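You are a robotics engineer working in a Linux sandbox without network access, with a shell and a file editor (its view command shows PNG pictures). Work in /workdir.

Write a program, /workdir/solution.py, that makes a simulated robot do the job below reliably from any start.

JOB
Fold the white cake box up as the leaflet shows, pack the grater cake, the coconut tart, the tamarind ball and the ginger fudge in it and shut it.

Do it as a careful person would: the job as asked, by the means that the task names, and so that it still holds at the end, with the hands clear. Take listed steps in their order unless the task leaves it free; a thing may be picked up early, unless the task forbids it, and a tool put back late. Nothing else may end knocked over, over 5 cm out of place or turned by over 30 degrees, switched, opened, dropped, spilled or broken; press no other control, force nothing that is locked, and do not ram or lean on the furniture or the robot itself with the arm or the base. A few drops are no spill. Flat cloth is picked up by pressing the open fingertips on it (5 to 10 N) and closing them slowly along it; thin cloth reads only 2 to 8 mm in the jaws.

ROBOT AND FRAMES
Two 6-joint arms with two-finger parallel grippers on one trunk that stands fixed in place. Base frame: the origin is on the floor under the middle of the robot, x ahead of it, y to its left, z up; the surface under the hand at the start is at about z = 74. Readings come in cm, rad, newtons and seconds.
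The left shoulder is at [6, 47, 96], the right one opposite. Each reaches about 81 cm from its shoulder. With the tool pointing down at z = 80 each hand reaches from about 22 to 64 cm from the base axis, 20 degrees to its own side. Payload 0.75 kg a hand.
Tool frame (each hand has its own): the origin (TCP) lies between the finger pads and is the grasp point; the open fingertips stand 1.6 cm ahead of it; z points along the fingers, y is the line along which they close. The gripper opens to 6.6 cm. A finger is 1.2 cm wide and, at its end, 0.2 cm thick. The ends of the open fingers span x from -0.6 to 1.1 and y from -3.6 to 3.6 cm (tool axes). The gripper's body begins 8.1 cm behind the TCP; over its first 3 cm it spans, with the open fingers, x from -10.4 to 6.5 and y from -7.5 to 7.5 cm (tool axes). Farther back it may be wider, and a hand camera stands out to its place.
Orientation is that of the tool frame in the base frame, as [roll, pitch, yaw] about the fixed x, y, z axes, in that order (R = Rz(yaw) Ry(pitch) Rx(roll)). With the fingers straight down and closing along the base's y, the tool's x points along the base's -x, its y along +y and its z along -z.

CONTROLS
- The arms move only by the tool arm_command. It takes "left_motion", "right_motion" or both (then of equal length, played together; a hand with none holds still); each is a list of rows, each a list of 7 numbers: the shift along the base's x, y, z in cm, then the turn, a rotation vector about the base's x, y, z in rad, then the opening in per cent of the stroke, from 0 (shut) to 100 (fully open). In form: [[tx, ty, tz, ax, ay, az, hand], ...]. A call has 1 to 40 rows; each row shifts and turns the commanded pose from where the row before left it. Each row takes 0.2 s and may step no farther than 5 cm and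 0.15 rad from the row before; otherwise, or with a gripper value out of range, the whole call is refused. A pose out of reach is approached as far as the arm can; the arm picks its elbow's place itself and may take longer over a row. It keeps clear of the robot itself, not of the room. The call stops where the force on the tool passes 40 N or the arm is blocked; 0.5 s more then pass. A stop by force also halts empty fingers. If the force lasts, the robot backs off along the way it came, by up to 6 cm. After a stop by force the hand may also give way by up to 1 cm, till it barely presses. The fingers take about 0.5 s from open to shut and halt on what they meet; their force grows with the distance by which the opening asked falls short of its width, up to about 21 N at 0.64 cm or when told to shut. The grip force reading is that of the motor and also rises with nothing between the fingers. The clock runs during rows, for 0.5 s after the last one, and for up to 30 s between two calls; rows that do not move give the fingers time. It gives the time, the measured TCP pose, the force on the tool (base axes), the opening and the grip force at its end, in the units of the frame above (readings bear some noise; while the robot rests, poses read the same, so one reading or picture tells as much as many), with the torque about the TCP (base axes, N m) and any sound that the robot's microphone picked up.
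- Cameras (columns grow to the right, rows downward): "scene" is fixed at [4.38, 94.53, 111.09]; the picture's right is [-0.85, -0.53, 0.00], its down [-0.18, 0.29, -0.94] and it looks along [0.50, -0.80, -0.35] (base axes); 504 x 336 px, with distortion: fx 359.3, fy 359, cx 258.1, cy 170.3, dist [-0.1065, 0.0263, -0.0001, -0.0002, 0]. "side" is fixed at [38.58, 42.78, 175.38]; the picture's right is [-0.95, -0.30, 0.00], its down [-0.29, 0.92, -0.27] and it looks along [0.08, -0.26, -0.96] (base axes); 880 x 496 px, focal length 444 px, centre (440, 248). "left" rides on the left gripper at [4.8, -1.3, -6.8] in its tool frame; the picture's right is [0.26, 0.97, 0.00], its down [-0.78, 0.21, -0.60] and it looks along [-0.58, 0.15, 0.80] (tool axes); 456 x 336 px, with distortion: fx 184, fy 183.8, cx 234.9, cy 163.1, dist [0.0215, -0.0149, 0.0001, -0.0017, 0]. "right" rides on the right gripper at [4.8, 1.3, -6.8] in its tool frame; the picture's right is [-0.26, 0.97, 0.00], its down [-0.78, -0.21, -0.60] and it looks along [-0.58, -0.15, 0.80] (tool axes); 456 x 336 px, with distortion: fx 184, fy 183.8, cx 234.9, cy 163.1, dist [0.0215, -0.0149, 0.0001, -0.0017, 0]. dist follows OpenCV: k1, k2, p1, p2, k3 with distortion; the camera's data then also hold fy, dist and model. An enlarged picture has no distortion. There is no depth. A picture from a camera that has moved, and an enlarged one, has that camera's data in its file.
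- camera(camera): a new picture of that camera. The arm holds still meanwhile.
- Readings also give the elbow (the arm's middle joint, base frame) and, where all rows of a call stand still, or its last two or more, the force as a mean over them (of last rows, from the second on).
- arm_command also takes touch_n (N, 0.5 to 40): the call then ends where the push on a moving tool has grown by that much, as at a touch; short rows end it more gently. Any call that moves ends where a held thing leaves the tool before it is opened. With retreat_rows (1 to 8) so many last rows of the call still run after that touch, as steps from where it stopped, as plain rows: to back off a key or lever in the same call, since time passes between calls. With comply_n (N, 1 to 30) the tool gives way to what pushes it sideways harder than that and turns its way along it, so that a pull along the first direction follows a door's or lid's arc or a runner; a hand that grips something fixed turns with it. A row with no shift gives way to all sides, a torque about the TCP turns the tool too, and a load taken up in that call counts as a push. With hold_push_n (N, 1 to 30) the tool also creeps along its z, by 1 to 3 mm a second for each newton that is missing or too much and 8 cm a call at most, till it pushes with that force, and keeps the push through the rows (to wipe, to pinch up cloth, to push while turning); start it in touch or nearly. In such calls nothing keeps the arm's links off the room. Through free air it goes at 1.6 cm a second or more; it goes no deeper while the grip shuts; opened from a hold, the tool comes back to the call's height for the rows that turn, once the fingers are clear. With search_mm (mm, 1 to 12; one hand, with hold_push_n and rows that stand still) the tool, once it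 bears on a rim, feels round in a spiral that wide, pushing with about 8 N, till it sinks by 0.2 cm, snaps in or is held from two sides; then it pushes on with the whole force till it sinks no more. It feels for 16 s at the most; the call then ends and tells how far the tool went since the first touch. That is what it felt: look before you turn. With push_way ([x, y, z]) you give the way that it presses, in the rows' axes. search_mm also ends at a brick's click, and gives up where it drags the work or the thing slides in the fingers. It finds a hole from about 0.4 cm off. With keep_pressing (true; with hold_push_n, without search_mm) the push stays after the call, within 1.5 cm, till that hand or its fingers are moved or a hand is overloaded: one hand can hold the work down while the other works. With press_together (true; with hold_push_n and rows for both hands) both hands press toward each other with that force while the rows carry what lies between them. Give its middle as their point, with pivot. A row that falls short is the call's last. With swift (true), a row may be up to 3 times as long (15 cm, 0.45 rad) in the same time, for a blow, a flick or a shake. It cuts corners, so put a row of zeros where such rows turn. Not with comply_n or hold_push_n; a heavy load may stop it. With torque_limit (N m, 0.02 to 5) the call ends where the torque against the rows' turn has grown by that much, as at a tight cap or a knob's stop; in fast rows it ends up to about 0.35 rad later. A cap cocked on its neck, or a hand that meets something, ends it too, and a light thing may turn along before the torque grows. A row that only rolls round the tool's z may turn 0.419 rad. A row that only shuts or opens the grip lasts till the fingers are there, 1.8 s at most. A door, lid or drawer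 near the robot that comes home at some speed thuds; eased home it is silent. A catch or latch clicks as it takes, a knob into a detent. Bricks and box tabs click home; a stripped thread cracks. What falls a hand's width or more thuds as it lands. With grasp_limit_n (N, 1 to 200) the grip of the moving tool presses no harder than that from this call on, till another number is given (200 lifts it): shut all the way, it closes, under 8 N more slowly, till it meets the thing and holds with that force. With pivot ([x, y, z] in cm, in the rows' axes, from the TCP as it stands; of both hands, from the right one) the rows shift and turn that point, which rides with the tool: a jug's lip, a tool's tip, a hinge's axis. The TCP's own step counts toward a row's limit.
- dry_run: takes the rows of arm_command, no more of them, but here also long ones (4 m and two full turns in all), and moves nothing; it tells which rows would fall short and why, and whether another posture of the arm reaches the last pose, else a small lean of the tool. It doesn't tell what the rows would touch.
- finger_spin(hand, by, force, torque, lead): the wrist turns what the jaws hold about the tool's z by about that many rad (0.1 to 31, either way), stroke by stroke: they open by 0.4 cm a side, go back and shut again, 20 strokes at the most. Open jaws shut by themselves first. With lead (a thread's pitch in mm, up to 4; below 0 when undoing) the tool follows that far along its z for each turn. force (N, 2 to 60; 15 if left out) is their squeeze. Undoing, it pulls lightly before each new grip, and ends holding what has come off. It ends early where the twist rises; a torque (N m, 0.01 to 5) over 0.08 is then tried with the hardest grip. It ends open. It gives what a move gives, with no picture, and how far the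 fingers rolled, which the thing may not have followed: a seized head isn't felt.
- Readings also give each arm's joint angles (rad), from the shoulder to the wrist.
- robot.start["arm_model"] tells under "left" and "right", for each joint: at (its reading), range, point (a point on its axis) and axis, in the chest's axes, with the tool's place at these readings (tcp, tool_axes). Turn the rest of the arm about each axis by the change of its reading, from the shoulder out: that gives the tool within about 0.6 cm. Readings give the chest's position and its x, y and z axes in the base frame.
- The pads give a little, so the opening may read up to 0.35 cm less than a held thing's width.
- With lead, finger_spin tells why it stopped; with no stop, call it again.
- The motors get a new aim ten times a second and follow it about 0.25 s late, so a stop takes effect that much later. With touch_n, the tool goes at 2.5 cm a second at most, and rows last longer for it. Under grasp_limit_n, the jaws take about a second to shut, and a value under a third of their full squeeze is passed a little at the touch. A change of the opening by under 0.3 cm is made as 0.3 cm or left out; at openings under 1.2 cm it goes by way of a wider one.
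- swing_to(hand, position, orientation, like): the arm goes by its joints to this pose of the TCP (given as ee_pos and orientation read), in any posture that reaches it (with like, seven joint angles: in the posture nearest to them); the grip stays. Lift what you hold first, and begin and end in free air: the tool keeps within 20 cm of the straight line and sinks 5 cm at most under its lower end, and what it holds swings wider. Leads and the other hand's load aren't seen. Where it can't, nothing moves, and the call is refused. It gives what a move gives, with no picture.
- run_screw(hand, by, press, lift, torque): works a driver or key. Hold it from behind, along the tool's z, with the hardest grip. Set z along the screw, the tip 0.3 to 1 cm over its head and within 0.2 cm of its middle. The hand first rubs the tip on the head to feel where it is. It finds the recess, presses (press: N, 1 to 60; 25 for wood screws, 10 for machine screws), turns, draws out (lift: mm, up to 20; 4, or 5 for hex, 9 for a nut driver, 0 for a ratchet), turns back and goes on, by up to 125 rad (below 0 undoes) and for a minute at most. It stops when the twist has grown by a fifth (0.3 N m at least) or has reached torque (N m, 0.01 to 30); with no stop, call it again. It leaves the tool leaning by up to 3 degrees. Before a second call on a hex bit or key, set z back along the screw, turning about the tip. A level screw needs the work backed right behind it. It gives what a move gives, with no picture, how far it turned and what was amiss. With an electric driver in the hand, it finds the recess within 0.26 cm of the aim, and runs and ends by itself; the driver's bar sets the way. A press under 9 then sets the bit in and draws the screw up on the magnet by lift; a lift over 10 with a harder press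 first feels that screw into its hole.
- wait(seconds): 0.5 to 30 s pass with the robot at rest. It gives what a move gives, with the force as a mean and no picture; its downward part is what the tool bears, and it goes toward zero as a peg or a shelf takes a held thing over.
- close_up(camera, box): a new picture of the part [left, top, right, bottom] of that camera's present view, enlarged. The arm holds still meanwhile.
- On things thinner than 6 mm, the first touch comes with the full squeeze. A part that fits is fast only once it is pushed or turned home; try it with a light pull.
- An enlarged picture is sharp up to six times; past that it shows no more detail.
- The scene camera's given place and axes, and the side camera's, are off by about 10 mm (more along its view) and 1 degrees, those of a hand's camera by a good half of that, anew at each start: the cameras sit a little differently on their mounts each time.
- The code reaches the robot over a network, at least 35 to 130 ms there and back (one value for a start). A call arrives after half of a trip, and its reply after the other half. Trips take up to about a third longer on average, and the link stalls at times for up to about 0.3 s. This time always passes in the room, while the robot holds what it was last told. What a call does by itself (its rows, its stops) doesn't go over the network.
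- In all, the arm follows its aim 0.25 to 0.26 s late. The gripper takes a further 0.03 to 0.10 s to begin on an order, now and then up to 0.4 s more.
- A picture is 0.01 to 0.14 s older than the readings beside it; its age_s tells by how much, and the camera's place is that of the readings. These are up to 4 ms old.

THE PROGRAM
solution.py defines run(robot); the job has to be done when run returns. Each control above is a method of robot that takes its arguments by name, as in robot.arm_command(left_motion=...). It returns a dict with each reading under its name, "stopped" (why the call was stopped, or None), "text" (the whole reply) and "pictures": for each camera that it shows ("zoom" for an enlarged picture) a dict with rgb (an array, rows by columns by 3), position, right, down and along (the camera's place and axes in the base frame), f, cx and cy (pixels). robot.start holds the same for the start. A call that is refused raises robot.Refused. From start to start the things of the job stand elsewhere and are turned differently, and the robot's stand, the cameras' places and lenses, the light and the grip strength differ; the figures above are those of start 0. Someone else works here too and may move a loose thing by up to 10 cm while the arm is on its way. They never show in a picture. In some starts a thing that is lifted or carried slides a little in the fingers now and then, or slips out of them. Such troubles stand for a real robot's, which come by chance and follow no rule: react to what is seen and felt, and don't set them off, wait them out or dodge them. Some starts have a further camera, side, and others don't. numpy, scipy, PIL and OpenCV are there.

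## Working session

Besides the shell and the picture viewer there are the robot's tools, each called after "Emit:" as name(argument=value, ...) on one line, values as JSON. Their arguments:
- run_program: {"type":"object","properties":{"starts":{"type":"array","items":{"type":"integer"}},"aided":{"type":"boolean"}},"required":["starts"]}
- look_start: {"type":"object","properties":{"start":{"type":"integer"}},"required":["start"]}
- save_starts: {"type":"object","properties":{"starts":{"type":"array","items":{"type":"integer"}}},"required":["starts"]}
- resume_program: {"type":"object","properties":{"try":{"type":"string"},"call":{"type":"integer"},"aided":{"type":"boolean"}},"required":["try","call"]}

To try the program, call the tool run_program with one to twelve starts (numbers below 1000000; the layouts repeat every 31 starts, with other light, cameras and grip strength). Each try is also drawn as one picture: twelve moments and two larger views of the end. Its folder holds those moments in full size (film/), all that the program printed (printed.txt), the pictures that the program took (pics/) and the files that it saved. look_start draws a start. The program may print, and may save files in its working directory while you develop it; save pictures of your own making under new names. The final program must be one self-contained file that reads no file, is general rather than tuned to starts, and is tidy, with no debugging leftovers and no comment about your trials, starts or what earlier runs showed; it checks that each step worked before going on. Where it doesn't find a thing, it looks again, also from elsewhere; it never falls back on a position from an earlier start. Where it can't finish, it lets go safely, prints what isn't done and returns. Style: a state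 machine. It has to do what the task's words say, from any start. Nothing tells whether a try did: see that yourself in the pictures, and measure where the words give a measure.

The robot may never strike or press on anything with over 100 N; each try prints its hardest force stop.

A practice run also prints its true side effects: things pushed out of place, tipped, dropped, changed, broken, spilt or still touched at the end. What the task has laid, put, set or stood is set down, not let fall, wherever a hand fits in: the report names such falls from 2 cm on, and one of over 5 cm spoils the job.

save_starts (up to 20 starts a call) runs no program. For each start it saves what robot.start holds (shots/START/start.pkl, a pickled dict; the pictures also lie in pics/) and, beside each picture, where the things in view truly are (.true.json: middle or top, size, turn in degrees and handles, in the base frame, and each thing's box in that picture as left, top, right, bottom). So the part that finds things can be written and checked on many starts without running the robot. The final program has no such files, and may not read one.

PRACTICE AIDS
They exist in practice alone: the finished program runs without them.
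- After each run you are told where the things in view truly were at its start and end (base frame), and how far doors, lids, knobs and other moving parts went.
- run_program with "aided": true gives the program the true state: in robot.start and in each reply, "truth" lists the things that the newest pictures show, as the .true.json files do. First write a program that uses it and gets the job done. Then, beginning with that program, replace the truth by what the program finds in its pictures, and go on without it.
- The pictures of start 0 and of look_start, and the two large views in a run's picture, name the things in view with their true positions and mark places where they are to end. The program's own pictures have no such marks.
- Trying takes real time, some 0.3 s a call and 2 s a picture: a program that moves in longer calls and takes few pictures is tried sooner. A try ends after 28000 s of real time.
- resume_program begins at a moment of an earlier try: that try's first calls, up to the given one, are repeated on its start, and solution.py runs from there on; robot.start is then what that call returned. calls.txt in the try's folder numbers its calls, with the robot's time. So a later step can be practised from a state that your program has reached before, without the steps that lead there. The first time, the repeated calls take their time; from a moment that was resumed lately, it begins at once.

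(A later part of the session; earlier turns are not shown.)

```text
start 4016: the program ran to its end; ended at 1108 s after 736 calls; force stops 1, the hardest at 40 N; side effects: none; picture: runs/232_start4016/film.png
truly, at the start (base frame, cm): white cake box middle [39.9, 36.6, 74.1], turned -8.0 degrees; grater cake middle [58.3, 1.3, 75.5], turned 156.0 degrees; white cake box inside top [39.9, 36.8, 74.3], turned -8.0 degrees; coconut tart middle [51.2, 5.1, 75.4], turned 152.0 degrees; tamarind ball middle [54.3, -6.1, 75.7], turned 152.0 degrees; ginger fudge middle [47.3, -2.3, 75.4], turned -128.0 degrees; white cake box left front ear middle [27.9, 26.9, 74.1], turned to -0.0 degrees (shut 90.0, open 0.0); white cake box left side middle [29.4, 38.1, 74.1], turned to 0.0 degrees (shut 90.0, open 0.0); white cake box front wall middle [38.4, 25.6, 74.1], turned to -0.0 degrees (shut 90.0, open 0.0); white cake box wall top middle [38.0, 22.8, 74.1], turned to -0.0 degrees (shut 90.0, open 0.0); white cake box inner wall middle [37.6, 20.1, 74.1], turned to 0.0 degrees (shut 90.0, open 0.0); white cake box left back ear middle [30.9, 49.0, 74.1], turned to 0.0 degrees (shut 90.0, open 0.0); white cake box right front ear middle [48.9, 24.1, 74.1], turned to -0.0 degrees (shut 90.0, open 0.0); white cake box right side middle [50.4, 35.2, 74.1], turned to 0.0 degrees (shut 90.0, open 0.0); white cake box back wall middle [41.4, 47.7, 74.1], turned to -0.0 degrees (shut 90.0, open 0.0); cooling tray middle [52.8, -0.5, 74.6], turned 152.0 degrees
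truly, at the end (base frame, cm): white cake box middle [35.7, 13.0, 74.1], turned -10.0 degrees; white cake box inside top [35.7, 13.2, 74.3], turned -10.0 degrees; white cake box left back ear middle [31.9, 22.2, 76.6], turned to 89.4 degrees (shut 90.0, open 0.0); white cake box back wall middle [37.3, 21.6, 76.6], turned to 87.6 degrees (shut 90.0, open 0.0); white cake box wall top middle [34.2, 4.8, 79.1], turned to 87.8 degrees (shut 90.0, open 0.0); white cake box front wall middle [34.1, 4.5, 76.6], turned to 89.4 degrees (shut 90.0, open 0.0); white cake box inner wall middle [34.3, 5.2, 76.7], turned to 91.3 degrees (shut 90.0, open 0.0); white cake box lid middle [35.8, 13.7, 78.7], turned to 94.7 degrees (shut 90.0, open 0.0); white cake box lid flap middle [34.4, 5.6, 76.4], turned to 85.0 degrees (shut 90.0, open 0.0); white cake box left lid wing middle [28.6, 14.8, 76.8], turned to 101.9 degrees (shut 90.0, open 0.0); white cake box left side middle [27.7, 14.5, 76.6], turned to 89.7 degrees (shut 90.0, open 0.0); cooling tray middle [53.0, 0.0, 74.6], turned 151.0 degrees; white cake box right lid wing middle [43.0, 12.1, 76.8], turned to 100.6 degrees (shut 90.0, open 0.0); white cake box right side middle [43.7, 11.5, 76.6], turned to 89.7 degrees (shut 90.0, open 0.0); leaflet middle [69.5, 40.8, 87.3], turned -98.0 degrees
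truly, parts that move: white cake box left front ear turns from 90 (shut) to 0 (open) degrees: -0 at the start, -40.8 to 156.2 on the way, 89.6 at the end; white cake box left side turns from 90 (shut) to 0 (open) degrees: 0 at the start, 0 to 151.4 on the way, 89.7 at the end; white cake box front wall turns from 90 (shut) to 0 (open) degrees: -0 at the start, -3.4 to 90.9 on the way, 89.4 at the end; white cake box wall top turns from 90 (shut) to 0 (open) degrees: -0 at the start, -7 to 97.3 on the way, 87.8 at the end; white cake box inner wall turns from 90 (shut) to 0 (open) degrees: 0 at the start, -12.9 to 108.9 on the way, 91.3 at the end; white cake box left back ear turns from 90 (shut) to 0 (open) degrees: 0 at the start, -41.2 to 155.9 on the way, 89.4 at the end; white cake box right front ear turns from 90 (shut) to 0 (open) degrees: -0 at the start, -29.1 to 158.9 on the way, 89.6 at the end; white cake box right side turns from 90 (shut) to 0 (open) degrees: 0 at the start, 0 to 148.6 on the way, 89.7 at the end
survey: the sweets were not found
lift_front: the right hand did not get to its pose
raise_flap lid flap: stopped in row 9 (right hand): the force on the tool passed its limit at 40 N (the readings are from after the stop); the commanded pose is now the measured one
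The box is folded, packed and shut.

start 4018: the program ran to its end; ended at 1025 s after 662 calls; force stops 0; side effects: none; picture: runs/232_start4018/film.png
truly, at the start (base frame, cm): white cake box middle [54.4, 26.6, 74.1], turned -25.0 degrees; grater cake middle [52.3, -13.0, 75.5], turned 70.0 degrees; white cake box inside top [54.5, 26.7, 74.3], turned -25.0 degrees; coconut tart middle [55.6, -5.7, 75.4], turned 66.0 degrees; tamarind ball middle [44.7, -9.5, 75.7], turned 66.0 degrees; ginger fudge middle [47.9, -2.2, 75.4], turned 146.0 degrees; cooling tray middle [50.1, -7.6, 74.6], turned 66.0 degrees; white cake box left front ear middle [40.1, 20.8, 74.1], turned to -0.0 degrees (shut 90.0, open 0.0); white cake box left side middle [44.8, 31.0, 74.1], turned to 0.0 degrees (shut 90.0, open 0.0); white cake box inner wall middle [47.5, 11.4, 74.1], turned to 0.0 degrees (shut 90.0, open 0.0); white cake box wall top middle [48.6, 13.9, 74.1], turned to -0.0 degrees (shut 90.0, open 0.0); white cake box front wall middle [49.8, 16.5, 74.1], turned to -0.0 degrees (shut 90.0, open 0.0); white cake box left back ear middle [49.5, 41.1, 74.1], turned to 0.0 degrees (shut 90.0, open 0.0); white cake box right front ear middle [59.4, 11.9, 74.1], turned to -0.0 degrees (shut 90.0, open 0.0); white cake box back wall middle [59.1, 36.7, 74.1], turned to -0.0 degrees (shut 90.0, open 0.0); white cake box right side middle [64.1, 22.1, 74.1], turned to 0.0 degrees (shut 90.0, open 0.0)
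truly, at the end (base frame, cm): white cake box middle [40.9, 16.4, 74.1], turned -13.0 degrees; white cake box inside top [40.9, 16.6, 74.3], turned -13.0 degrees; white cake box left back ear middle [37.5, 25.8, 76.6], turned to 89.4 degrees (shut 90.0, open 0.0); white cake box back wall middle [42.9, 25.0, 76.6], turned to 87.6 degrees (shut 90.0, open 0.0); white cake box left lid wing middle [33.9, 18.5, 76.8], turned to 101.6 degrees (shut 90.0, open 0.0); white cake box left side middle [33.0, 18.3, 76.6], turned to 89.7 degrees (shut 90.0, open 0.0); white cake box lid middle [41.1, 17.1, 78.7], turned to 94.7 degrees (shut 90.0, open 0.0); cooling tray middle [50.3, -7.2, 74.6], turned 66.0 degrees; white cake box wall top middle [39.0, 8.3, 79.1], turned to 86.2 degrees (shut 90.0, open 0.0); white cake box front wall middle [39.0, 8.0, 76.6], turned to 89.4 degrees (shut 90.0, open 0.0); white cake box right lid wing middle [48.1, 15.2, 76.8], turned to 101.4 degrees (shut 90.0, open 0.0); white cake box inner wall middle [39.1, 8.7, 76.7], turned to 93.0 degrees (shut 90.0, open 0.0); white cake box lid flap middle [39.2, 9.1, 76.4], turned to 85.0 degrees (shut 90.0, open 0.0); white cake box right side middle [48.9, 14.6, 76.6], turned to 89.6 degrees (shut 90.0, open 0.0); white cake box left front ear middle [33.9, 9.5, 76.6], turned to 89.6 degrees (shut 90.0, open 0.0)
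truly, parts that move: white cake box left front ear turns from 90 (shut) to 0 (open) degrees: -0 at the start, -59.9 to 157.6 on the way, 89.6 at the end; white cake box left side turns from 90 (shut) to 0 (open) degrees: 0 at the start, 0 to 157.1 on the way, 89.7 at the end; white cake box inner wall turns from 90 (shut) to 0 (open) degrees: 0 at the start, -12.7 to 109.2 on the way, 93 at the end; white cake box wall top turns from 90 (shut) to 0 (open) degrees: -0 at the start, -6.4 to 97.7 on the way, 86.2 at the end; white cake box front wall turns from 90 (shut) to 0 (open) degrees: -0 at the start, -6.1 to 90.7 on the way, 89.4 at the end; white cake box left back ear turns from 90 (shut) to 0 (open) degrees: 0 at the start, -60.2 to 157.7 on the way, 89.4 at the end; white cake box right front ear turns from 90 (shut) to 0 (open) degrees: -0 at the start, -22.8 to 158.7 on the way, 89.6 at the end; white cake box back wall turns from 90 (shut) to 0 (open) degrees: -0 at the start, -2.7 to 90.5 on the way, 87.6 at the end
The box is folded, packed and shut.

start 4021: the program ran to its end; ended at 991 s after 657 calls; force stops 0; side effects: none; picture: runs/232_start4021/film.png
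truly, at the start (base frame, cm): white cake box middle [51.6, 23.3, 74.1], turned 17.0 degrees; grater cake middle [52.7, -9.1, 75.5], turned -104.0 degrees; white cake box inside top [51.6, 23.5, 74.3], turned 17.0 degrees; coconut tart middle [50.3, -16.7, 75.4], turned -108.0 degrees; tamarind ball middle [60.7, -11.6, 75.7], turned -108.0 degrees; ginger fudge middle [58.3, -19.2, 75.4], turned -28.0 degrees; white cake box left side middle [41.5, 20.1, 74.1], turned to 0.0 degrees (shut 90.0, open 0.0); white cake box left front ear middle [44.9, 9.4, 74.1], turned to -0.0 degrees (shut 90.0, open 0.0); white cake box left back ear middle [38.2, 30.7, 74.1], turned to 0.0 degrees (shut 90.0, open 0.0); white cake box front wall middle [55.0, 12.7, 74.1], turned to -0.0 degrees (shut 90.0, open 0.0); white cake box back wall middle [48.3, 33.9, 74.1], turned to -0.0 degrees (shut 90.0, open 0.0); white cake box wall top middle [55.8, 10.0, 74.1], turned to -0.0 degrees (shut 90.0, open 0.0); white cake box left lid wing middle [35.9, 41.5, 74.1], turned to 0.0 degrees (shut 90.0, open 0.0); white cake box inner wall middle [56.6, 7.4, 74.1], turned to 0.0 degrees (shut 90.0, open 0.0); white cake box lid middle [45.1, 44.0, 74.1], turned to 0.0 degrees (shut 90.0, open 0.0); cooling tray middle [55.5, -14.1, 74.6], turned -108.0 degrees
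truly, at the end (base frame, cm): white cake box middle [44.2, 9.3, 74.1], turned -12.0 degrees; grater cake middle [47.9, 11.0, 75.4], turned -102.0 degrees; white cake box inside top [44.3, 9.5, 74.3], turned -12.0 degrees; coconut tart middle [40.7, 6.5, 75.3], turned -84.0 degrees; tamarind ball middle [46.6, 4.9, 75.6], turned -81.0 degrees; ginger fudge middle [41.9, 12.7, 75.3], turned 78.0 degrees; white cake box wall top middle [42.4, 1.2, 79.1], turned to 87.6 degrees (shut 90.0, open 0.0); white cake box front wall middle [42.4, 0.8, 76.6], turned to 89.4 degrees (shut 90.0, open 0.0); white cake box left front ear middle [37.3, 2.3, 76.6], turned to 89.6 degrees (shut 90.0, open 0.0); white cake box inner wall middle [42.5, 1.5, 76.7], turned to 91.5 degrees (shut 90.0, open 0.0); white cake box left back ear middle [40.7, 18.6, 76.6], turned to 89.4 degrees (shut 90.0, open 0.0); white cake box lid flap middle [42.6, 2.0, 76.4], turned to 85.0 degrees (shut 90.0, open 0.0); white cake box right front ear middle [47.6, 0.0, 76.6], turned to 89.6 degrees (shut 90.0, open 0.0); cooling tray middle [56.0, -14.2, 74.6], turned -110.0 degrees; white cake box back wall middle [46.1, 17.9, 76.6], turned to 87.6 degrees (shut 90.0, open 0.0); white cake box left lid wing middle [37.2, 11.3, 76.8], turned to 102.1 degrees (shut 90.0, open 0.0)
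truly, parts that move: white cake box left side turns from 90 (shut) to 0 (open) degrees: 0 at the start, 0 to 152.1 on the way, 89.6 at the end; white cake box left front ear turns from 90 (shut) to 0 (open) degrees: -0 at the start, -42.1 to 161.9 on the way, 89.6 at the end; white cake box left back ear turns from 90 (shut) to 0 (open) degrees: 0 at the start, -42.6 to 156.9 on the way, 89.4 at the end; white cake box front wall turns from 90 (shut) to 0 (open) degrees: -0 at the start, -6 to 90.8 on the way, 89.4 at the end; white cake box back wall turns from 90 (shut) to 0 (open) degrees: -0 at the start, -2.7 to 90.5 on the way, 87.6 at the end; white cake box wall top turns from 90 (shut) to 0 (open) degrees: -0 at the start, -6.4 to 98.2 on the way, 87.6 at the end; white cake box left lid wing turns from 90 (shut) to 0 (open) degrees: 0 at the start, 0 to 172 on the way, 102.1 at the end; white cake box inner wall turns from 90 (shut) to 0 (open) degrees: 0 at the start, -14.1 to 109.6 on the way, 91.5 at the end
The box is folded, packed and shut.

start 4024: the program ran to its end; ended at 1030 s after 677 calls; force stops 0; side effects: none; picture: runs/232_start4024/film.png
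truly, at the start (base frame, cm): white cake box middle [36.8, 28.4, 74.1], turned -19.0 degrees; grater cake middle [39.7, -7.8, 75.5], turned -45.0 degrees; white cake box inside top [36.9, 28.6, 74.3], turned -19.0 degrees; coconut tart middle [45.0, -13.9, 75.4], turned -49.0 degrees; tamarind ball middle [46.1, -2.3, 75.7], turned -49.0 degrees; ginger fudge middle [51.3, -8.3, 75.4], turned 31.0 degrees; white cake box front wall middle [33.1, 18.0, 74.1], turned to -0.0 degrees (shut 90.0, open 0.0); white cake box wall top middle [32.2, 15.3, 74.1], turned to -0.0 degrees (shut 90.0, open 0.0); white cake box inner wall middle [31.3, 12.7, 74.1], turned to 0.0 degrees (shut 90.0, open 0.0); white cake box left front ear middle [23.1, 21.4, 74.1], turned to -0.0 degrees (shut 90.0, open 0.0); white cake box left side middle [26.8, 32.0, 74.1], turned to 0.0 degrees (shut 90.0, open 0.0); cooling tray middle [45.5, -8.1, 74.6], turned -49.0 degrees; white cake box right front ear middle [43.1, 14.3, 74.1], turned to -0.0 degrees (shut 90.0, open 0.0); white cake box right side middle [46.8, 24.9, 74.1], turned to 0.0 degrees (shut 90.0, open 0.0); white cake box back wall middle [40.5, 38.9, 74.1], turned to -0.0 degrees (shut 90.0, open 0.0); white cake box left back ear middle [30.5, 42.4, 74.1], turned to 0.0 degrees (shut 90.0, open 0.0)
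truly, at the end (base frame, cm): white cake box middle [36.0, 14.5, 74.1], turned -13.0 degrees; white cake box inside top [36.0, 14.7, 74.3], turned -13.0 degrees; white cake box left back ear middle [32.5, 23.8, 76.6], turned to 89.4 degrees (shut 90.0, open 0.0); white cake box back wall middle [37.9, 23.1, 76.6], turned to 87.6 degrees (shut 90.0, open 0.0); cooling tray middle [45.4, -8.0, 74.6], turned -49.0 degrees; white cake box lid middle [36.1, 15.2, 78.7], turned to 94.7 degrees (shut 90.0, open 0.0); white cake box left lid wing middle [28.9, 16.5, 76.8], turned to 101.9 degrees (shut 90.0, open 0.0); white cake box wall top middle [34.2, 6.4, 79.1], turned to 88.7 degrees (shut 90.0, open 0.0); white cake box left side middle [28.0, 16.3, 76.6], turned to 89.6 degrees (shut 90.0, open 0.0); white cake box front wall middle [34.1, 6.0, 76.6], turned to 89.4 degrees (shut 90.0, open 0.0); white cake box inner wall middle [34.2, 6.7, 76.6], turned to 90.5 degrees (shut 90.0, open 0.0); white cake box lid flap middle [34.3, 7.2, 76.4], turned to 85.0 degrees (shut 90.0, open 0.0); white cake box right lid wing middle [43.2, 13.4, 76.8], turned to 101.4 degrees (shut 90.0, open 0.0); white cake box left front ear middle [29.0, 7.5, 76.6], turned to 89.6 degrees (shut 90.0, open 0.0); white cake box right side middle [43.9, 12.7, 76.6], turned to 89.7 degrees (shut 90.0, open 0.0)
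truly, parts that move: white cake box front wall turns from 90 (shut) to 0 (open) degrees: -0 at the start, -4.5 to 91.1 on the way, 89.4 at the end; white cake box wall top turns from 90 (shut) to 0 (open) degrees: -0 at the start, -7.4 to 97.4 on the way, 88.7 at the end; white cake box inner wall turns from 90 (shut) to 0 (open) degrees: 0 at the start, -14.9 to 109.8 on the way, 90.5 at the end; white cake box left front ear turns from 90 (shut) to 0 (open) degrees: -0 at the start, -30.8 to 156.7 on the way, 89.6 at the end; white cake box left side turns from 90 (shut) to 0 (open) degrees: 0 at the start, 0 to 149 on the way, 89.6 at the end; white cake box right front ear turns from 90 (shut) to 0 (open) degrees: -0 at the start, -30.5 to 158.4 on the way, 89.6 at the end; white cake box right side turns from 90 (shut) to 0 (open) degrees: 0 at the start, 0 to 149 on the way, 89.7 at the end; white cake box back wall turns from 90 (shut) to 0 (open) degrees: -0 at the start, -2.7 to 90.5 on the way, 87.6 at the end
The box is folded, packed and shut.

start 4027: the program ran to its end; ended at 1109 s after 767 calls; force stops 0; side effects: none; picture: runs/232_start4027/film.png
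truly, at the start (base frame, cm): white cake box middle [45.6, 29.1, 74.1], turned -19.0 degrees; grater cake middle [45.0, -1.0, 75.5], turned -108.0 degrees; white cake box inside top [45.7, 29.2, 74.3], turned -19.0 degrees; coconut tart middle [42.0, -8.5, 75.4], turned -112.0 degrees; tamarind ball middle [52.8, -4.2, 75.7], turned -112.0 degrees; ginger fudge middle [49.8, -11.6, 75.4], turned -32.0 degrees; white cake box left front ear middle [31.9, 21.9, 74.1], turned to -0.0 degrees (shut 90.0, open 0.0); white cake box inner wall middle [40.2, 13.3, 74.1], turned to 0.0 degrees (shut 90.0, open 0.0); white cake box wall top middle [41.1, 15.9, 74.1], turned to -0.0 degrees (shut 90.0, open 0.0); white cake box front wall middle [42.0, 18.5, 74.1], turned to -0.0 degrees (shut 90.0, open 0.0); cooling tray middle [47.4, -6.3, 74.6], turned -112.0 degrees; white cake box left side middle [35.6, 32.5, 74.1], turned to 0.0 degrees (shut 90.0, open 0.0); white cake box right front ear middle [52.0, 15.0, 74.1], turned to -0.0 degrees (shut 90.0, open 0.0); white cake box right side middle [55.7, 25.6, 74.1], turned to 0.0 degrees (shut 90.0, open 0.0); white cake box left back ear middle [39.2, 43.0, 74.1], turned to 0.0 degrees (shut 90.0, open 0.0); white cake box back wall middle [49.2, 39.6, 74.1], turned to -0.0 degrees (shut 90.0, open 0.0)
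truly, at the end (base frame, cm): white cake box middle [39.5, 16.1, 74.1], turned -11.0 degrees; white cake box inside top [39.5, 16.3, 74.3], turned -11.0 degrees; white cake box left back ear middle [35.8, 25.4, 76.6], turned to 89.4 degrees (shut 90.0, open 0.0); white cake box back wall middle [41.2, 24.7, 76.6], turned to 87.6 degrees (shut 90.0, open 0.0); cooling tray middle [47.2, -6.7, 74.6], turned -112.0 degrees; white cake box lid middle [39.6, 16.8, 78.7], turned to 94.7 degrees (shut 90.0, open 0.0); white cake box left lid wing middle [32.4, 18.0, 76.8], turned to 101.2 degrees (shut 90.0, open 0.0); white cake box left side middle [31.4, 17.7, 76.6], turned to 89.7 degrees (shut 90.0, open 0.0); white cake box wall top middle [37.8, 8.0, 79.1], turned to 82.1 degrees (shut 90.0, open 0.0); white cake box right lid wing middle [46.7, 15.2, 76.8], turned to 101.8 degrees (shut 90.0, open 0.0); white cake box front wall middle [37.8, 7.6, 76.6], turned to 89.5 degrees (shut 90.0, open 0.0); white cake box right front ear middle [43.0, 6.9, 76.6], turned to 89.6 degrees (shut 90.0, open 0.0); white cake box right side middle [47.5, 14.6, 76.6], turned to 89.7 degrees (shut 90.0, open 0.0); white cake box inner wall middle [37.9, 8.3, 76.7], turned to 97.0 degrees (shut 90.0, open 0.0); white cake box lid flap middle [38.0, 8.8, 76.4], turned to 85.0 degrees (shut 90.0, open 0.0)
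truly, parts that move: white cake box left front ear turns from 90 (shut) to 0 (open) degrees: -0 at the start, -46.7 to 158.3 on the way, 89.6 at the end; white cake box inner wall turns from 90 (shut) to 0 (open) degrees: 0 at the start, -12.2 to 108.1 on the way, 97 at the end; white cake box wall top turns from 90 (shut) to 0 (open) degrees: -0 at the start, -4.5 to 97.3 on the way, 82.1 at the end; white cake box front wall turns from 90 (shut) to 0 (open) degrees: -0 at the start, -4.3 to 90.7 on the way, 89.5 at the end; white cake box left side turns from 90 (shut) to 0 (open) degrees: 0 at the start, 0 to 153.1 on the way, 89.7 at the end; white cake box right front ear turns from 90 (shut) to 0 (open) degrees: -0 at the start, -31.3 to 157.7 on the way, 89.6 at the end; white cake box right side turns from 90 (shut) to 0 (open) degrees: 0 at the start, 0 to 149.2 on the way, 89.7 at the end; white cake box left back ear turns from 90 (shut) to 0 (open) degrees: 0 at the start, -47.2 to 157 on the way, 89.4 at the end
The box is folded, packed and shut.

start 4029: the program ran to its end; ended at 1076 s after 721 calls; force stops 1, the hardest at 40 N; side effects: none; picture: runs/232_start4029/film.png
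truly, at the start (base frame, cm): white cake box middle [40.9, 25.5, 74.1], turned -13.0 degrees; grater cake middle [49.4, -16.2, 75.5], turned 69.0 degrees; white cake box inside top [40.9, 25.7, 74.3], turned -13.0 degrees; coconut tart middle [52.8, -8.9, 75.4], turned 65.0 degrees; tamarind ball middle [41.8, -12.6, 75.7], turned 65.0 degrees; ginger fudge middle [45.2, -5.3, 75.4], turned 145.0 degrees; cooling tray middle [47.3, -10.7, 74.6], turned 65.0 degrees; white cake box inner wall middle [37.3, 9.3, 74.1], turned to 0.0 degrees (shut 90.0, open 0.0); white cake box wall top middle [37.9, 11.9, 74.1], turned to -0.0 degrees (shut 90.0, open 0.0); white cake box left side middle [30.5, 27.8, 74.1], turned to 0.0 degrees (shut 90.0, open 0.0); white cake box left front ear middle [28.1, 16.8, 74.1], turned to -0.0 degrees (shut 90.0, open 0.0); white cake box front wall middle [38.5, 14.7, 74.1], turned to -0.0 degrees (shut 90.0, open 0.0); white cake box left back ear middle [32.9, 38.6, 74.1], turned to 0.0 degrees (shut 90.0, open 0.0); white cake box back wall middle [43.3, 36.4, 74.1], turned to -0.0 degrees (shut 90.0, open 0.0); white cake box right front ear middle [48.8, 12.2, 74.1], turned to -0.0 degrees (shut 90.0, open 0.0); white cake box right side middle [51.2, 23.2, 74.1], turned to 0.0 degrees (shut 90.0, open 0.0)
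truly, at the end (base frame, cm): white cake box middle [36.3, 13.9, 74.1], turned -14.0 degrees; white cake box inside top [36.3, 14.1, 74.3], turned -14.0 degrees; white cake box back wall middle [38.5, 22.4, 76.6], turned to 87.6 degrees (shut 90.0, open 0.0); cooling tray middle [47.8, -10.7, 74.6], turned 65.0 degrees; white cake box right back ear middle [43.6, 20.6, 76.6], turned to 89.4 degrees (shut 90.0, open 0.0); white cake box lid middle [36.5, 14.6, 78.7], turned to 94.7 degrees (shut 90.0, open 0.0); white cake box left lid wing middle [29.3, 16.1, 76.8], turned to 101.8 degrees (shut 90.0, open 0.0); white cake box wall top middle [34.2, 5.8, 79.1], turned to 86.0 degrees (shut 90.0, open 0.0); white cake box left side middle [28.4, 15.9, 76.6], turned to 89.6 degrees (shut 90.0, open 0.0); white cake box front wall middle [34.1, 5.5, 76.6], turned to 89.4 degrees (shut 90.0, open 0.0); white cake box inner wall middle [34.3, 6.2, 76.7], turned to 93.2 degrees (shut 90.0, open 0.0); white cake box lid flap middle [34.4, 6.6, 76.4], turned to 85.0 degrees (shut 90.0, open 0.0); white cake box right lid wing middle [43.5, 12.5, 76.8], turned to 102.0 degrees (shut 90.0, open 0.0); white cake box right side middle [44.2, 11.9, 76.6], turned to 89.9 degrees (shut 90.0, open 0.0); leaflet middle [74.6, 34.9, 87.3], turned -95.0 degrees
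truly, parts that move: white cake box inner wall turns from 90 (shut) to 0 (open) degrees: 0 at the start, -14.2 to 108 on the way, 93.2 at the end; white cake box wall top turns from 90 (shut) to 0 (open) degrees: -0 at the start, -7.8 to 97.2 on the way, 86 at the end; white cake box left side turns from 90 (shut) to 0 (open) degrees: 0 at the start, 0 to 148.2 on the way, 89.6 at the end; white cake box left front ear turns from 90 (shut) to 0 (open) degrees: -0 at the start, -27.8 to 157.4 on the way, 89.6 at the end; white cake box front wall turns from 90 (shut) to 0 (open) degrees: -0 at the start, -3.2 to 90.9 on the way, 89.4 at the end; white cake box left back ear turns from 90 (shut) to 0 (open) degrees: 0 at the start, -27.9 to 156.3 on the way, 89.5 at the end; white cake box back wall turns from 90 (shut) to 0 (open) degrees: -0 at the start, -2.7 to 90.5 on the way, 87.6 at the end; white cake box right front ear turns from 90 (shut) to 0 (open) degrees: -0 at the start, -55 to 159.4 on the way, 89.6 at the end
take_front: stopped in row 8 (left hand): the force on the tool passed its limit at 40 N (the readings are from after the stop); the commanded pose is now the measured one
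The box is folded, packed and shut.
```

```bash
cd /workdir; cat tools/ver.py; python3 tools/ver.py 232; for d in runs/232_*; do echo $d; cat $d/printed.txt; done
```

```text
import sys,glob,json,numpy as np,cv2
tiles=[]
for r in sorted(glob.glob('/workdir/runs/%s_*'%sys.argv[1])):
    best=None
    for f in sorted(glob.glob(r+'/pics/*_right.json'),key=lambda f:int(f.split('/')[-1].split('_')[0]))[-30:]:
        c=json.load(open(f)); p,a=np.array(c['position']),np.array(c['along']); hit=p+a*(74-p[2])/a[2]
        im=cv2.imread(f[:-4]+'png')
        if p[2]>96 and a[2]<-.6 and 25<hit[0]<55 and 0<hit[1]<20:
            q=np.float32(im[60:230,130:340])+4; w=np.percentile(q.reshape(-1,3),95,axis=0); q/=w
            warm=((np.log(q[...,2]/q[...,1])>.12)&(q[...,2]>.2)).sum()
            if warm>500: best=im[30:250,110:360]
    end=cv2.imread(sorted(glob.glob(r+'/film/*.png'))[-1]); h,w=end.shape[:2]
    end=cv2.resize(end,(int(w*220/h),220),interpolation=cv2.INTER_AREA)[:,:]
    end=end[:,(end.shape[1]-250)//2:][:,:250]
    t=np.hstack([best if best is not None else np.zeros((220,250,3),np.uint8),end]).copy()
    cv2.putText(t,r.split('start')[1],(4,18),0,.6,(0,0,255),2); tiles.append(t)
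while len(tiles)%3: tiles.append(tiles[0]*0)
cv2.imwrite('/workdir/view/a.png',np.vstack([np.hstack(tiles[i:i+3]) for i in range(0,len(tiles),3)]))
runs/232_start4000
The box is folded, packed and shut.
runs/232_start4002
The box is folded, packed and shut.
runs/232_start4005
raise_side left side: the left hand did not get to its pose
The box is folded, packed and shut.
runs/232_start4009
The box is folded, packed and shut.
runs/232_start4011
raise_flap lid flap: stopped in row 8 (right hand): the force on the tool passed its limit at 40 N (the readings are from after the stop); the commanded pose is now the measured one
The box is folded, packed and shut.
runs/232_start4013
pack grater cake: the fingers came down on something
The box is folded, packed and shut.
runs/232_start4016
survey: the sweets were not found
lift_front: the right hand did not get to its pose
raise_flap lid flap: stopped in row 9 (right hand): the force on the tool passed its limit at 40 N (the readings are from after the stop); the commanded pose is now the measured one
The box is folded, packed and shut.
runs/232_start4018
The box is folded, packed and shut.
runs/232_start4021
The box is folded, packed and shut.
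runs/232_start4024
The box is folded, packed and shut.
runs/232_start4027
The box is folded, packed and shut.
runs/232_start4029
take_front: stopped in row 8 (left hand): the force on the tool passed its limit at 40 N (the readings are from after the stop); the commanded pose is now the measured one
The box is folded, packed and shut.
```

View /workdir/view/a.png

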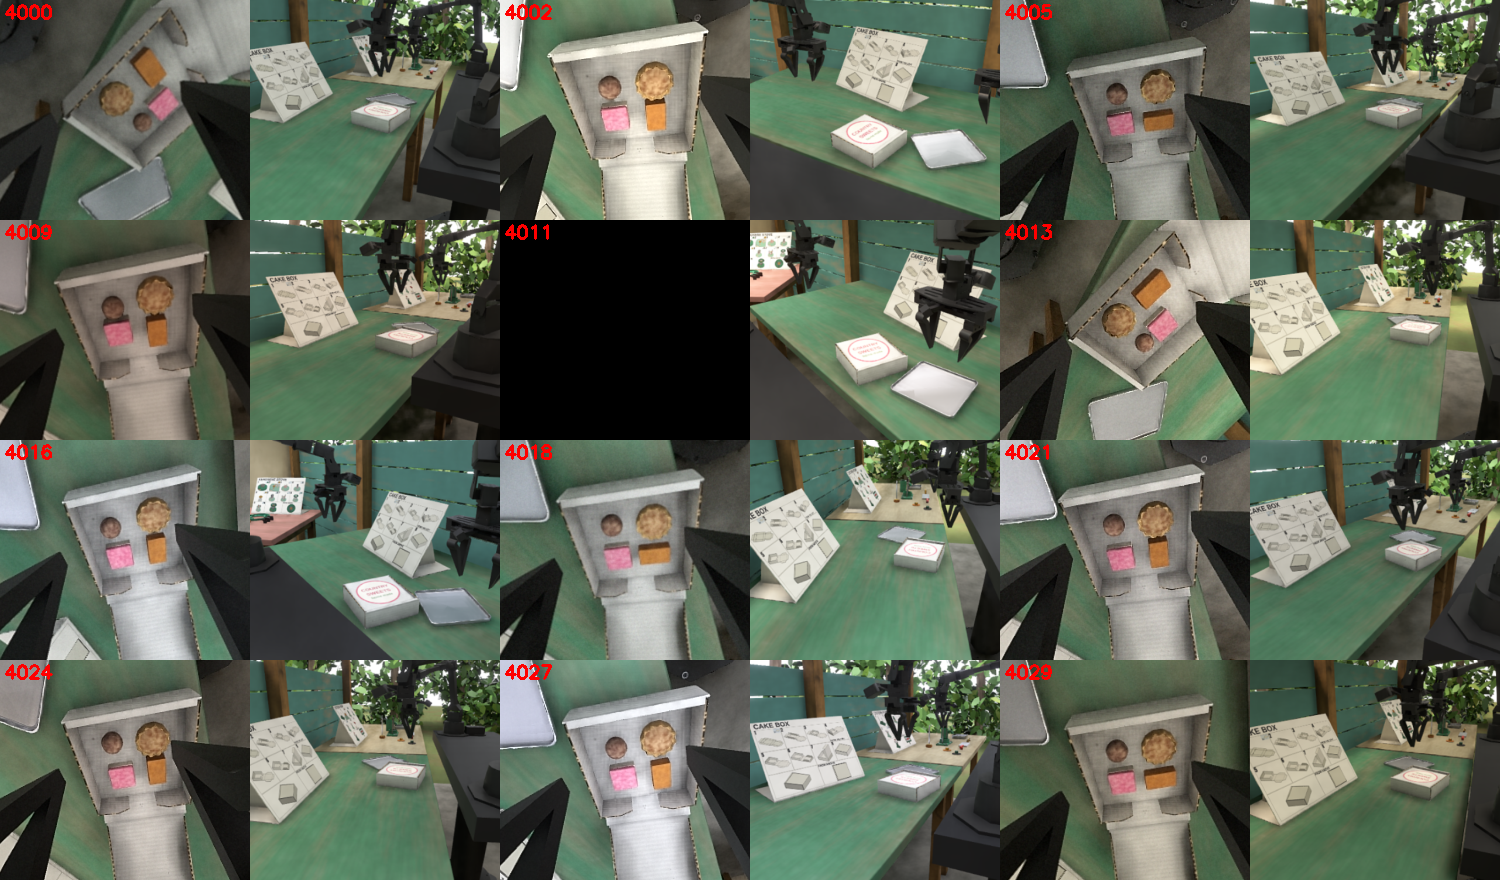

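```bash
cd /workdir; ls runs/232_start4011/pics/*_right.png | sort -t/ -k4 -n | tail -22; grep -n -i "stop" runs/232_start4011/calls.txt | head; head -c 600 runs/232_start4011/calls.txt; cat tools/cp.py; grep -n "def raise_flap" -A32 src/job.py; grep -n "def hold_box" -A16 src/job.py; grep -n "def take_front" -A32 src/job.py
```

```text
runs/232_start4011/pics/609_right.png
runs/232_start4011/pics/612_right.png
runs/232_start4011/pics/616_right.png
runs/232_start4011/pics/624_right.png
runs/232_start4011/pics/631_right.png
runs/232_start4011/pics/635_right.png
runs/232_start4011/pics/644_right.png
runs/232_start4011/pics/651_right.png
runs/232_start4011/pics/655_right.png
runs/232_start4011/pics/663_right.png
runs/232_start4011/pics/671_right.png
runs/232_start4011/pics/674_right.png
runs/232_start4011/pics/682_right.png
runs/232_start4011/pics/691_right.png
runs/232_start4011/pics/697_right.png
runs/232_start4011/pics/712_right.png
runs/232_start4011/pics/720_right.png
runs/232_start4011/pics/728_right.png
runs/232_start4011/pics/733_right.png
runs/232_start4011/pics/742_right.png
runs/232_start4011/pics/751_right.png
runs/232_start4011/pics/763_right.png
1 4.8 s arm_command
2 4.8 s close_up
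3 4.9 s close_up
4 5.0 s camera
5 8.5 s arm_command
6 8.6 s camera
7 13.9 s arm_command
8 13.9 s camera
9 18.2 s arm_command
10 18.2 s camera
11 26.7 s arm_command
12 26.8 s camera
13 32.1 s arm_command
14 32.1 s camera
15 36.2 s arm_command
16 36.2 s camera
17 42.3 s arm_command
18 44.2 s arm_command
19 44.3 s camera
20 44.4 s camera
21 44.5 s camera
22 46.0 s arm_command
23 48.4 s arm_command
24 48.4 s camera
25 48.6 s camera
26 48.7 s camera
27 49.8 s arm_command
28 51.2 s arm_command
29 52.9 s arm_command
30 54.9 s arm_command
31 56.0 s arm_command
32 5import glob,sys
r=glob.glob('/workdir/runs/%s*'%sys.argv[1])[0]; a,b=map(int,sys.argv[2:4])
num=lambda f:int(f.split('/')[-1].split('_')[0])
fs=[f.split('/')[-1] for f in sorted(glob.glob(r+'/pics/*.png'),key=num) if num(f)>0]; k=0
for l in open(r+'/calls.txt'):
    p=''
    if 'camera' in l or 'close_up' in l: p=fs[k]; k+=1
    n=l.split()
    if a<=int(n[0])<=b: print(n[0],p[:-4] or n[1],end='; ')
333:    def raise_flap(self, name):
334-        """Fold the flap up, but not for good: its spring against the front wall is what will hold the lid shut."""
335-        self.hold_box()
336-        self.turn_up(name, (0, -3, 3), 122)
337-
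338-    def stand_wall(self):
339-        """Raise the back wall by the lid with the left hand; gives the variant of its way."""
340-        left = self.left
341-
342-        def way(box, *variant):
343-            return wall_way(box, *variant) + lower_way(box, *variant)
344-        poses, variant = self.approach(left, way, swayed((0, -8, 8, -15, 15, -25, 25), .005))
345-        left.move(poses[1:2])
346-        left.reach(poses[2], .3)
347-        left.move(poses[3:10])
348-        self.busy.add(left)
349-        self.expect(slide=.6, turn=2, folds={'back wall': (87, 8), 'lid': (max(30, self.box.folds['lid']), 10)})
350-        self.peer()
351-        return variant
352-
353-    def raise_back(self):
354-        self.hold_box()
355-        poses = wall_way(self.box, *self.stand_wall())
356-        if self.box.folds['back wall'] > 78:
357-            self.done.add('back raised')
358-        self.left.move(poses[-2:4:-1] + [above(poses[0], 3)])
359-        self.busy.clear()
360-        self.lift_off(self.right)
361-        self.expect(slide=.6, turn=2, folds={'back wall': (36, 4), 'lid': (10, 4)})
362-        self.look()
363-
364-    def shut(self):
365-        """Bring the lid down with the left hand while the right one stops the box and tucks the flap in."""
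324:    def hold_box(self):
325-        if self.right not in self.busy:
326-            self.stand_off()
327-            self.hold_down(self.right, 'base', 0, -2, 11)
328-
329-    def raise_wing(self, name):
330-        self.hold_box()
331-        self.turn_up(name, (24, 22), 174)
332-
333-    def raise_flap(self, name):
334-        """Fold the flap up, but not for good: its spring against the front wall is what will hold the lid shut."""
335-        self.hold_box()
336-        self.turn_up(name, (0, -3, 3), 122)
337-
338-    def stand_wall(self):
339-        """Raise the back wall by the lid with the left hand; gives the variant of its way."""
340-        left = self.left
100:    def take_front(self):
101-        """Press the lid down so that the front rises, and take its edge with the right hand."""
102-        left, right = self.left, self.right
103-        self.hold_down(left, 'lid', 0, 25, 5)
104-        self.lifted, rise = True, self.box.folds['lid']
105-        tipped = self.box.folded({'lid': 0}).tipped('lid', rise * .35)
106-        self.expect(tipped, slide=.5, folds={'lid': (rise * .55, 4), 'back wall': (-2, 3)})
107-        self.look()
108-        poses, _ = self.approach(right, front_way, swayed())
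109-        right.reach(poses[1], .3)
110-        right.reach(poses[2], .3)
111-        right.move(poses[3:4])
112-        self.busy = {right}
113-        left.shift(10 * UP)
114-        self.expect(self.box.level(), slide=.6, turn=2,
115-                    folds={'lid': (10, 5), 'front wall': (5, 5), 'wall top': (11, 8), 'inner wall': (18, 10)})
116-        if right.width < .1:
117-            raise Setback('the front edge was missed')
118-        self.look()
119-        self.grasp = self.box.axes.T @ (right.tip - self.box.origin)
120-
121-    holding_front = property(lambda self: self.right in self.busy and .08 < self.right.width < 1.2 and self.grasp is not None)
122-
123-    def front_at(self, box, rows, lean=0.):
124-        """The right hand's pose that holds the front edge of a box."""
125-        R = spin(box.axes[:, 0] * np.radians(lean)) @ self.right.R
126-        return box.at(*self.grasp) - TIP * R[:, 2], R, None, rows
127-
128-    def ramp(self):
129-        """Raise the front of the blank till the edges of the sides stand clear of the table."""
130-        flat = self.box.level().folded({'lid': 0, 'back wall': 0})
131-        ramp = flat.tipped('lid', 17)
132-        self.right.move([self.front_at(ramp, 9)])
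```

```bash
cd /workdir; cat src/core.py
```

```text
import re
from collections import Counter, defaultdict
from contextlib import suppress
from functools import partial
from itertools import combinations, product

import numpy as np
import cv2
from scipy.linalg import block_diag
from scipy.spatial.transform import Rotation

TABLE = 74.0
UP = np.array([0., 0., 1.])
STROKE = 6.6
TIP = 1.6
FLIP = np.diag([-1., -1., 1.])
HANGING = np.diag([-1., 1., -1.])
CHANCE = np.random.default_rng(0)


class Setback(Exception):
    """A step did not go as it should."""


# ---------------------------------------------------------------- geometry

def unit(v):
    v = np.asarray(v, float)
    return v / np.linalg.norm(v)


def spin(v):
    """Rotation matrix of a rotation vector."""
    return cv2.Rodrigues(np.asarray(v, float))[0]


def rotvec(R):
    return Rotation.from_matrix(R).as_rotvec()


def yawed(degrees):
    return spin([0, 0, np.radians(degrees)])


def wrapped(degrees):
    return (degrees + 180) % 360 - 180


def polar(degrees, radius=1.):
    return radius * np.array([np.cos(np.radians(degrees)), np.sin(np.radians(degrees))])


def frame(z, y):
    """Tool axes with the fingers along z that close along y."""
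    z = unit(z)
    y = unit(y - z * (z @ y))
    return np.array([np.cross(y, z), y, z]).T


# ---------------------------------------------------------------- arms

class Kinematics:
    """Closed-form model of one arm, used to choose postures that keep off the joints' ends."""
    JOINTS, AMPLE = [0, 1, 3, 4, 5, 6], .25
    FRICTION = np.array([.003, .0175, .009, .004, .005, .004])
    HULL = np.array([[0, 7.5, -8.1], [0, -7.5, -8.1], [0, 7.5, -11], [0, -7.5, -11], [-10.4, 2, -8.1],
                     [-10.4, -2, -8.1], [6.5, 2.5, -6.5], [6.5, -2.5, -6.5], [0, 0, -20]])

    def __init__(self, model, chest, room):
        self.room, self.errors = room, np.zeros(6)
        self.at = np.array(model['at'])[self.JOINTS]
        self.low, self.high = np.array(model['range'])[self.JOINTS].T
        self.axes = np.array([unit(a) for a in np.array(model['axis'])[self.JOINTS]])
        self.points = np.array(model['point'])[self.JOINTS] + chest
        self.shoulder, elbow, wrist = self.points[[1, 2, 4]]
        u, _, v = np.linalg.svd(np.array(model['tool_axes']).T)
        self.tool = u @ v
        self.offset = self.tool.T @ (np.array(model['tcp']) + chest - wrist)
        self.upper, self.fore = np.linalg.norm(elbow - self.shoulder), np.linalg.norm(wrist - elbow)
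        self.zero = self.arm_angles(wrist)
        self.wrist_axes = frame(self.axes[3], self.axes[4])
        self.straight = self.tool.T @ spin(self.axes[4] * self.at[4]) @ self.wrist_axes

    def arm_angles(self, wrist):
        d = wrist - self.shoulder
        n, a, b = np.linalg.norm(d), self.upper, self.fore
        lift = np.arccos(np.clip((a * a + n * n - b * b) / (2 * a * n), -1, 1))
        bend = np.arccos(np.clip((a * a + b * b - n * n) / (2 * a * b), -1, 1))
        return np.array([np.arctan2(d[1], d[0]) * self.axes[0, 2], -np.arcsin(d[2] / n) - lift, -bend])

    def chain(self, q):
        """Axis and point of each joint at the angles q, and the turn and shift of the last link."""
        R, origin, joints = np.eye(3), np.zeros(3), []
        for axis, point, angle in zip(self.axes, self.points, q - self.at):
            joints.append((R @ axis, R @ point + origin))
            R = R @ spin(axis * angle)
            origin = joints[-1][1] - R @ point
        return joints, R, origin

    def orientation(self, q):
        return self.chain(q)[1] @ self.tool

    def displaced(self, q, change, p, R):
        """Where a pose that rides on the hand goes when the joints change from q."""
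        (_, A, a), (_, B, b) = self.chain(q), self.chain(q + change)
        return B @ A.T @ (p - a) + b, B @ A.T @ R

    def command(self, q, p, R, sense):
        """The pose to ask for so that the tool truly rests at (p, R), given the joints' errors and friction."""
        lever = np.linalg.norm((p - R @ self.offset - self.shoulder)[:2]) / 45
        return self.displaced(q, self.FRICTION * [1, lever, 1, 1, 1, 1] * sense - self.errors, p, R)

    def postures(self, p, R, near):
        """Both wrist solutions for a pose, the one nearer to the joints `near` first."""
        d = self.arm_angles(p - R @ self.offset) - self.zero
        A = spin(self.axes[0] * d[0]) @ spin(self.axes[1] * d[1]) @ spin(self.axes[2] * d[2])
        M = self.wrist_axes.T @ A.T @ R @ self.straight
        a, b, c = np.arctan2(M[1, 2], M[0, 2]), np.arccos(np.clip(M[2, 2], -1, 1)), np.arctan2(M[2, 1], -M[2, 0])
        found = []
        for w in ((a, b, c), (a + np.pi, -b, c + np.pi)):
            q = np.r_[self.at[:3] + d, self.at[3] + w[0], w[1], self.at[5] + w[2]]
            q[[3, 5]] += 2 * np.pi * np.round((near - q)[[3, 5]] / (2 * np.pi))
            found.append(q)
        return sorted(found, key=lambda q: np.abs(q - near).sum())

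    def margin(self, q, p, R):
        """Room (about rad) to the joints' ends, the wrist's dead point and what stands around."""
        q, stretch = q - self.errors, self.upper + self.fore - np.linalg.norm(p - R @ self.offset - self.shoulder)
        return min((q - self.low).min(), (self.high - q).min(), stretch / 3, abs(q[4]) - .12,
                   self.room.clearance(p + self.HULL @ R.T))

    def drawn_in(self, p, R):
        """The place nearest to p, at its height, that the arm reaches with its elbow still bent."""
        d = p - R @ self.offset - self.shoulder
        most = np.sqrt(max((self.upper + self.fore - 1.5) ** 2 - d[2] ** 2, 0))
        return p - max(0, 1 - most / np.linalg.norm(d[:2])) * d * [1, 1, 0]

    def follow(self, q, way):
        """Joints at the end of straight moves through the poses, and the least margin on the way."""
        worst = np.inf
        for (p, R, *_), (P, Q, *_) in zip([way[0]] + way[:-1], way):
            turn = rotvec(Q @ R.T)
            n = int(max(np.linalg.norm(P - p) / 5, np.linalg.norm(turn) / .2)) + 1
            for k in range(1, n + 1):
                pose = p + (P - p) * k / n, spin(turn * k / n) @ R
                q = self.postures(*pose, q)[0]
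                worst = min(worst, self.margin(q, *pose))
        return q, worst

    def posture(self, p, R):
        return max(self.postures(p, R, np.zeros(6)), key=lambda q: q[4])

    def best(self, way, variants):
        """Of {variant: cost}, the one whose way(*variant) has most room for its cost, and that score."""
        best = -np.inf, None
        for variant in sorted(variants, key=variants.get):
            if self.AMPLE - variants[variant] > best[0]:
                poses = way(*variant)
                room = min(self.follow(self.posture(*poses[0][:2]), poses)[1], self.AMPLE)
                best = max(best, (room - variants[variant], variant), key=lambda found: found[0])
        return best


class Hand:
    """One arm: its readings, the opening last asked of it and the way in which each joint last moved."""

    def __init__(self, rig, name, start):
        self.rig, self.name = rig, name
        self.kin = Kinematics(start['arm_model'][name], np.array(start['chest position']), rig.room)
        self.opening, self.sense = min(STROKE, self.width), np.zeros(6)

    @property
    def pose(self):
        """Where the tool truly is."""
        p, angles = (np.array(self.rig.now[self.name + key], float) for key in ('_ee_pos', '_orientation'))
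        return self.kin.displaced(self.joints, self.kin.errors, p, Rotation.from_euler('xyz', angles).as_matrix())

    p = property(lambda self: self.pose[0])
    R = property(lambda self: self.pose[1])
    joints = property(lambda self: np.array(self.rig.now[self.name + '_joint angles'])[Kinematics.JOINTS])
    q = property(lambda self: self.joints + self.kin.errors)
    tip = property(lambda self: self.p + TIP * self.R[:, 2])
    width = property(lambda self: self.rig.now[self.name + '_width'])
    force = property(lambda self: np.array(self.rig.now[self.name + '_ft_force']))

    def poses(self, way, step):
        """Short steps from here through waypoints (position, orientation, opening[, least rows]); None keeps a value."""
        p, R, w = self.p, self.R, self.opening
        yield p, R, w
        for P, Q, W, *least in way:
            P, Q, W = (p if P is None else P), (R if Q is None else Q), (w if W is None else W)
            turn = rotvec(Q @ R.T)
            n = int(max(np.ceil(np.linalg.norm(P - p) / step), np.ceil(np.linalg.norm(turn) / .13), 1, *least))
            for k in np.arange(1, n + 1) / n:
                yield p + (P - p) * k, spin(turn * k) @ R, w + (W - w) * k
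            p, R, w = P, Q, W

    def rows(self, way, step):
        """Rows for a way, each ahead of the wanted pose by what the joints' friction takes."""
        rows, q, last = [], self.q, None
        for p, R, w in self.poses(way, step):
            q, before = self.kin.postures(p, R, q)[0], q
            if last:
                self.sense = np.clip(self.sense + (q - before) / .0015, -1, 1)
            aim = self.kin.command(q, p, R, self.sense)
            if last:
                shift, turn = aim[0] - last[0], rotvec(aim[1] @ last[1].T)
                n = int(max(np.linalg.norm(shift) / 4.9, np.linalg.norm(turn) / .149)) + 1
                rows += [[float(x) for x in (*shift / n, *turn / n, np.clip(w / STROKE * 100, 0, 100))]] * n
            last, self.opening = aim, w
        return rows

    def move(self, way, **options):
        self.rig.move({self: way}, **options)

    def shift(self, d, opening=None, rows=1, **options):
        self.move([(self.p + d, None, opening, rows)], **options)

    def grip(self, opening, rows=4, **options):
        self.move([(None, None, opening, rows)], **options)

    def push(self, way, force, toward=-UP, **options):
        """Follow a way while pushing with a force."""
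        self.move(way, hold_push_n=force, push_way=[float(x) for x in toward], **options)

    def press(self, force, rows=8, **options):
        self.push([(None, None, None, rows)], force, **options)

    def reach(self, pose, within=.2):
        """Go to a pose through free air, and trim till the reading agrees."""
        p, R, opening = pose[:3]
        for _ in range(3):
            self.move([(p, R, opening, 2)])
            if np.linalg.norm(p - self.p) < within and np.linalg.norm(rotvec(R @ self.R.T)) < within / 6:
                return
        if np.linalg.norm(p - self.p) > within + 1.2:
            raise Setback('the %s hand did not get to its pose' % self.name)

    def flight(self, pose, height):
        """The way up to a height over the table or more, across to above a pose while the wrist turns, and down to it."""
        (p, R, opening), q0 = pose[:3], self.q
        q = self.kin.posture(p, R)
        n = int(np.abs(q - q0).max() / .4) + 1

        def way(z):
            a, b = (np.r_[x[:2], max(x[2], TABLE + z)] for x in (self.p, p))
            across = [(a + (b - a) * k / n, self.kin.orientation(q0 + (q - q0) * k / n), opening) for k in range(1, n)]
            high = [(a, self.R, None)] + across + [(b, R, opening)]
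            return [(self.kin.drawn_in(P, Q), Q, W) for P, Q, W in high] + [(p, R, opening)]
        return max(map(way, height + np.array([0, 5, 10])), key=lambda poses: min(self.kin.follow(q0, poses)[1], .05))

    def fly(self, pose, height):
        """Go to a pose over everything; an arm that sticks at the end of its reach draws in and tries again."""
        for _ in range(3):
            self.move(self.flight(pose, height), step=3.5)
            if np.linalg.norm(pose[0] - self.p) < 5:
                return
            self.shift(3 * unit(self.kin.shoulder - self.p) + 2 * UP)
        raise Setback('the %s hand did not get through' % self.name)

    def let_go(self, opening=3.5, back=6.):
        self.move([(None, None, opening, 3), (self.p - back * self.R[:, 2], None, None, 3)])


class Rig:
    """The robot with its latest readings."""

    def __init__(self, robot):
        self.robot, self.now, self.room, self.clicks = robot, dict(robot.start), Room(), 0
        self.hands = self.left, self.right = Hand(self, 'left', robot.start), Hand(self, 'right', robot.start)

    def call(self, control, **arguments):
        try:
            reply = getattr(self.robot, control)(**arguments)
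        except self.robot.Refused as refusal:
            raise Setback(str(refusal)) from refusal
        self.now.update(reply)
        self.clicks += sum(line.count('click') for line in reply['text'].splitlines() if line.startswith('heard'))
        return reply

    def move(self, ways, step=2., laden=False, **options):
        """Play the hands' ways together. Card may slip from between the fingers on the way, a load may not."""
        rows = {hand: hand.rows(way, step) for hand, way in ways.items()}
        before = {hand: hand.q for hand in ways}
        n = max(map(len, rows.values()))
        for own in rows.values():
            own += [[0.] * 6 + own[-1][6:]] * (n - len(own))
        k = 0
        while k < n:
            reply = self.call('arm_command', **{h.name + '_motion': r[k:k + 40] for h, r in rows.items()}, **options)
            lost = not laden and re.search(r'row (\d+).*left the tool', reply['text'])
            if reply['stopped']:
                for hand in ways:
                    hand.sense = np.zeros(6)
                if not lost:
                    raise Setback(reply['stopped'])
            k += max(int(lost[1]), 1) if lost else 40
        if 'hold_push_n' in options:
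            for hand, q in before.items():
                hand.sense = np.clip(hand.sense + (hand.q - q) / .003, -1, 1)
```

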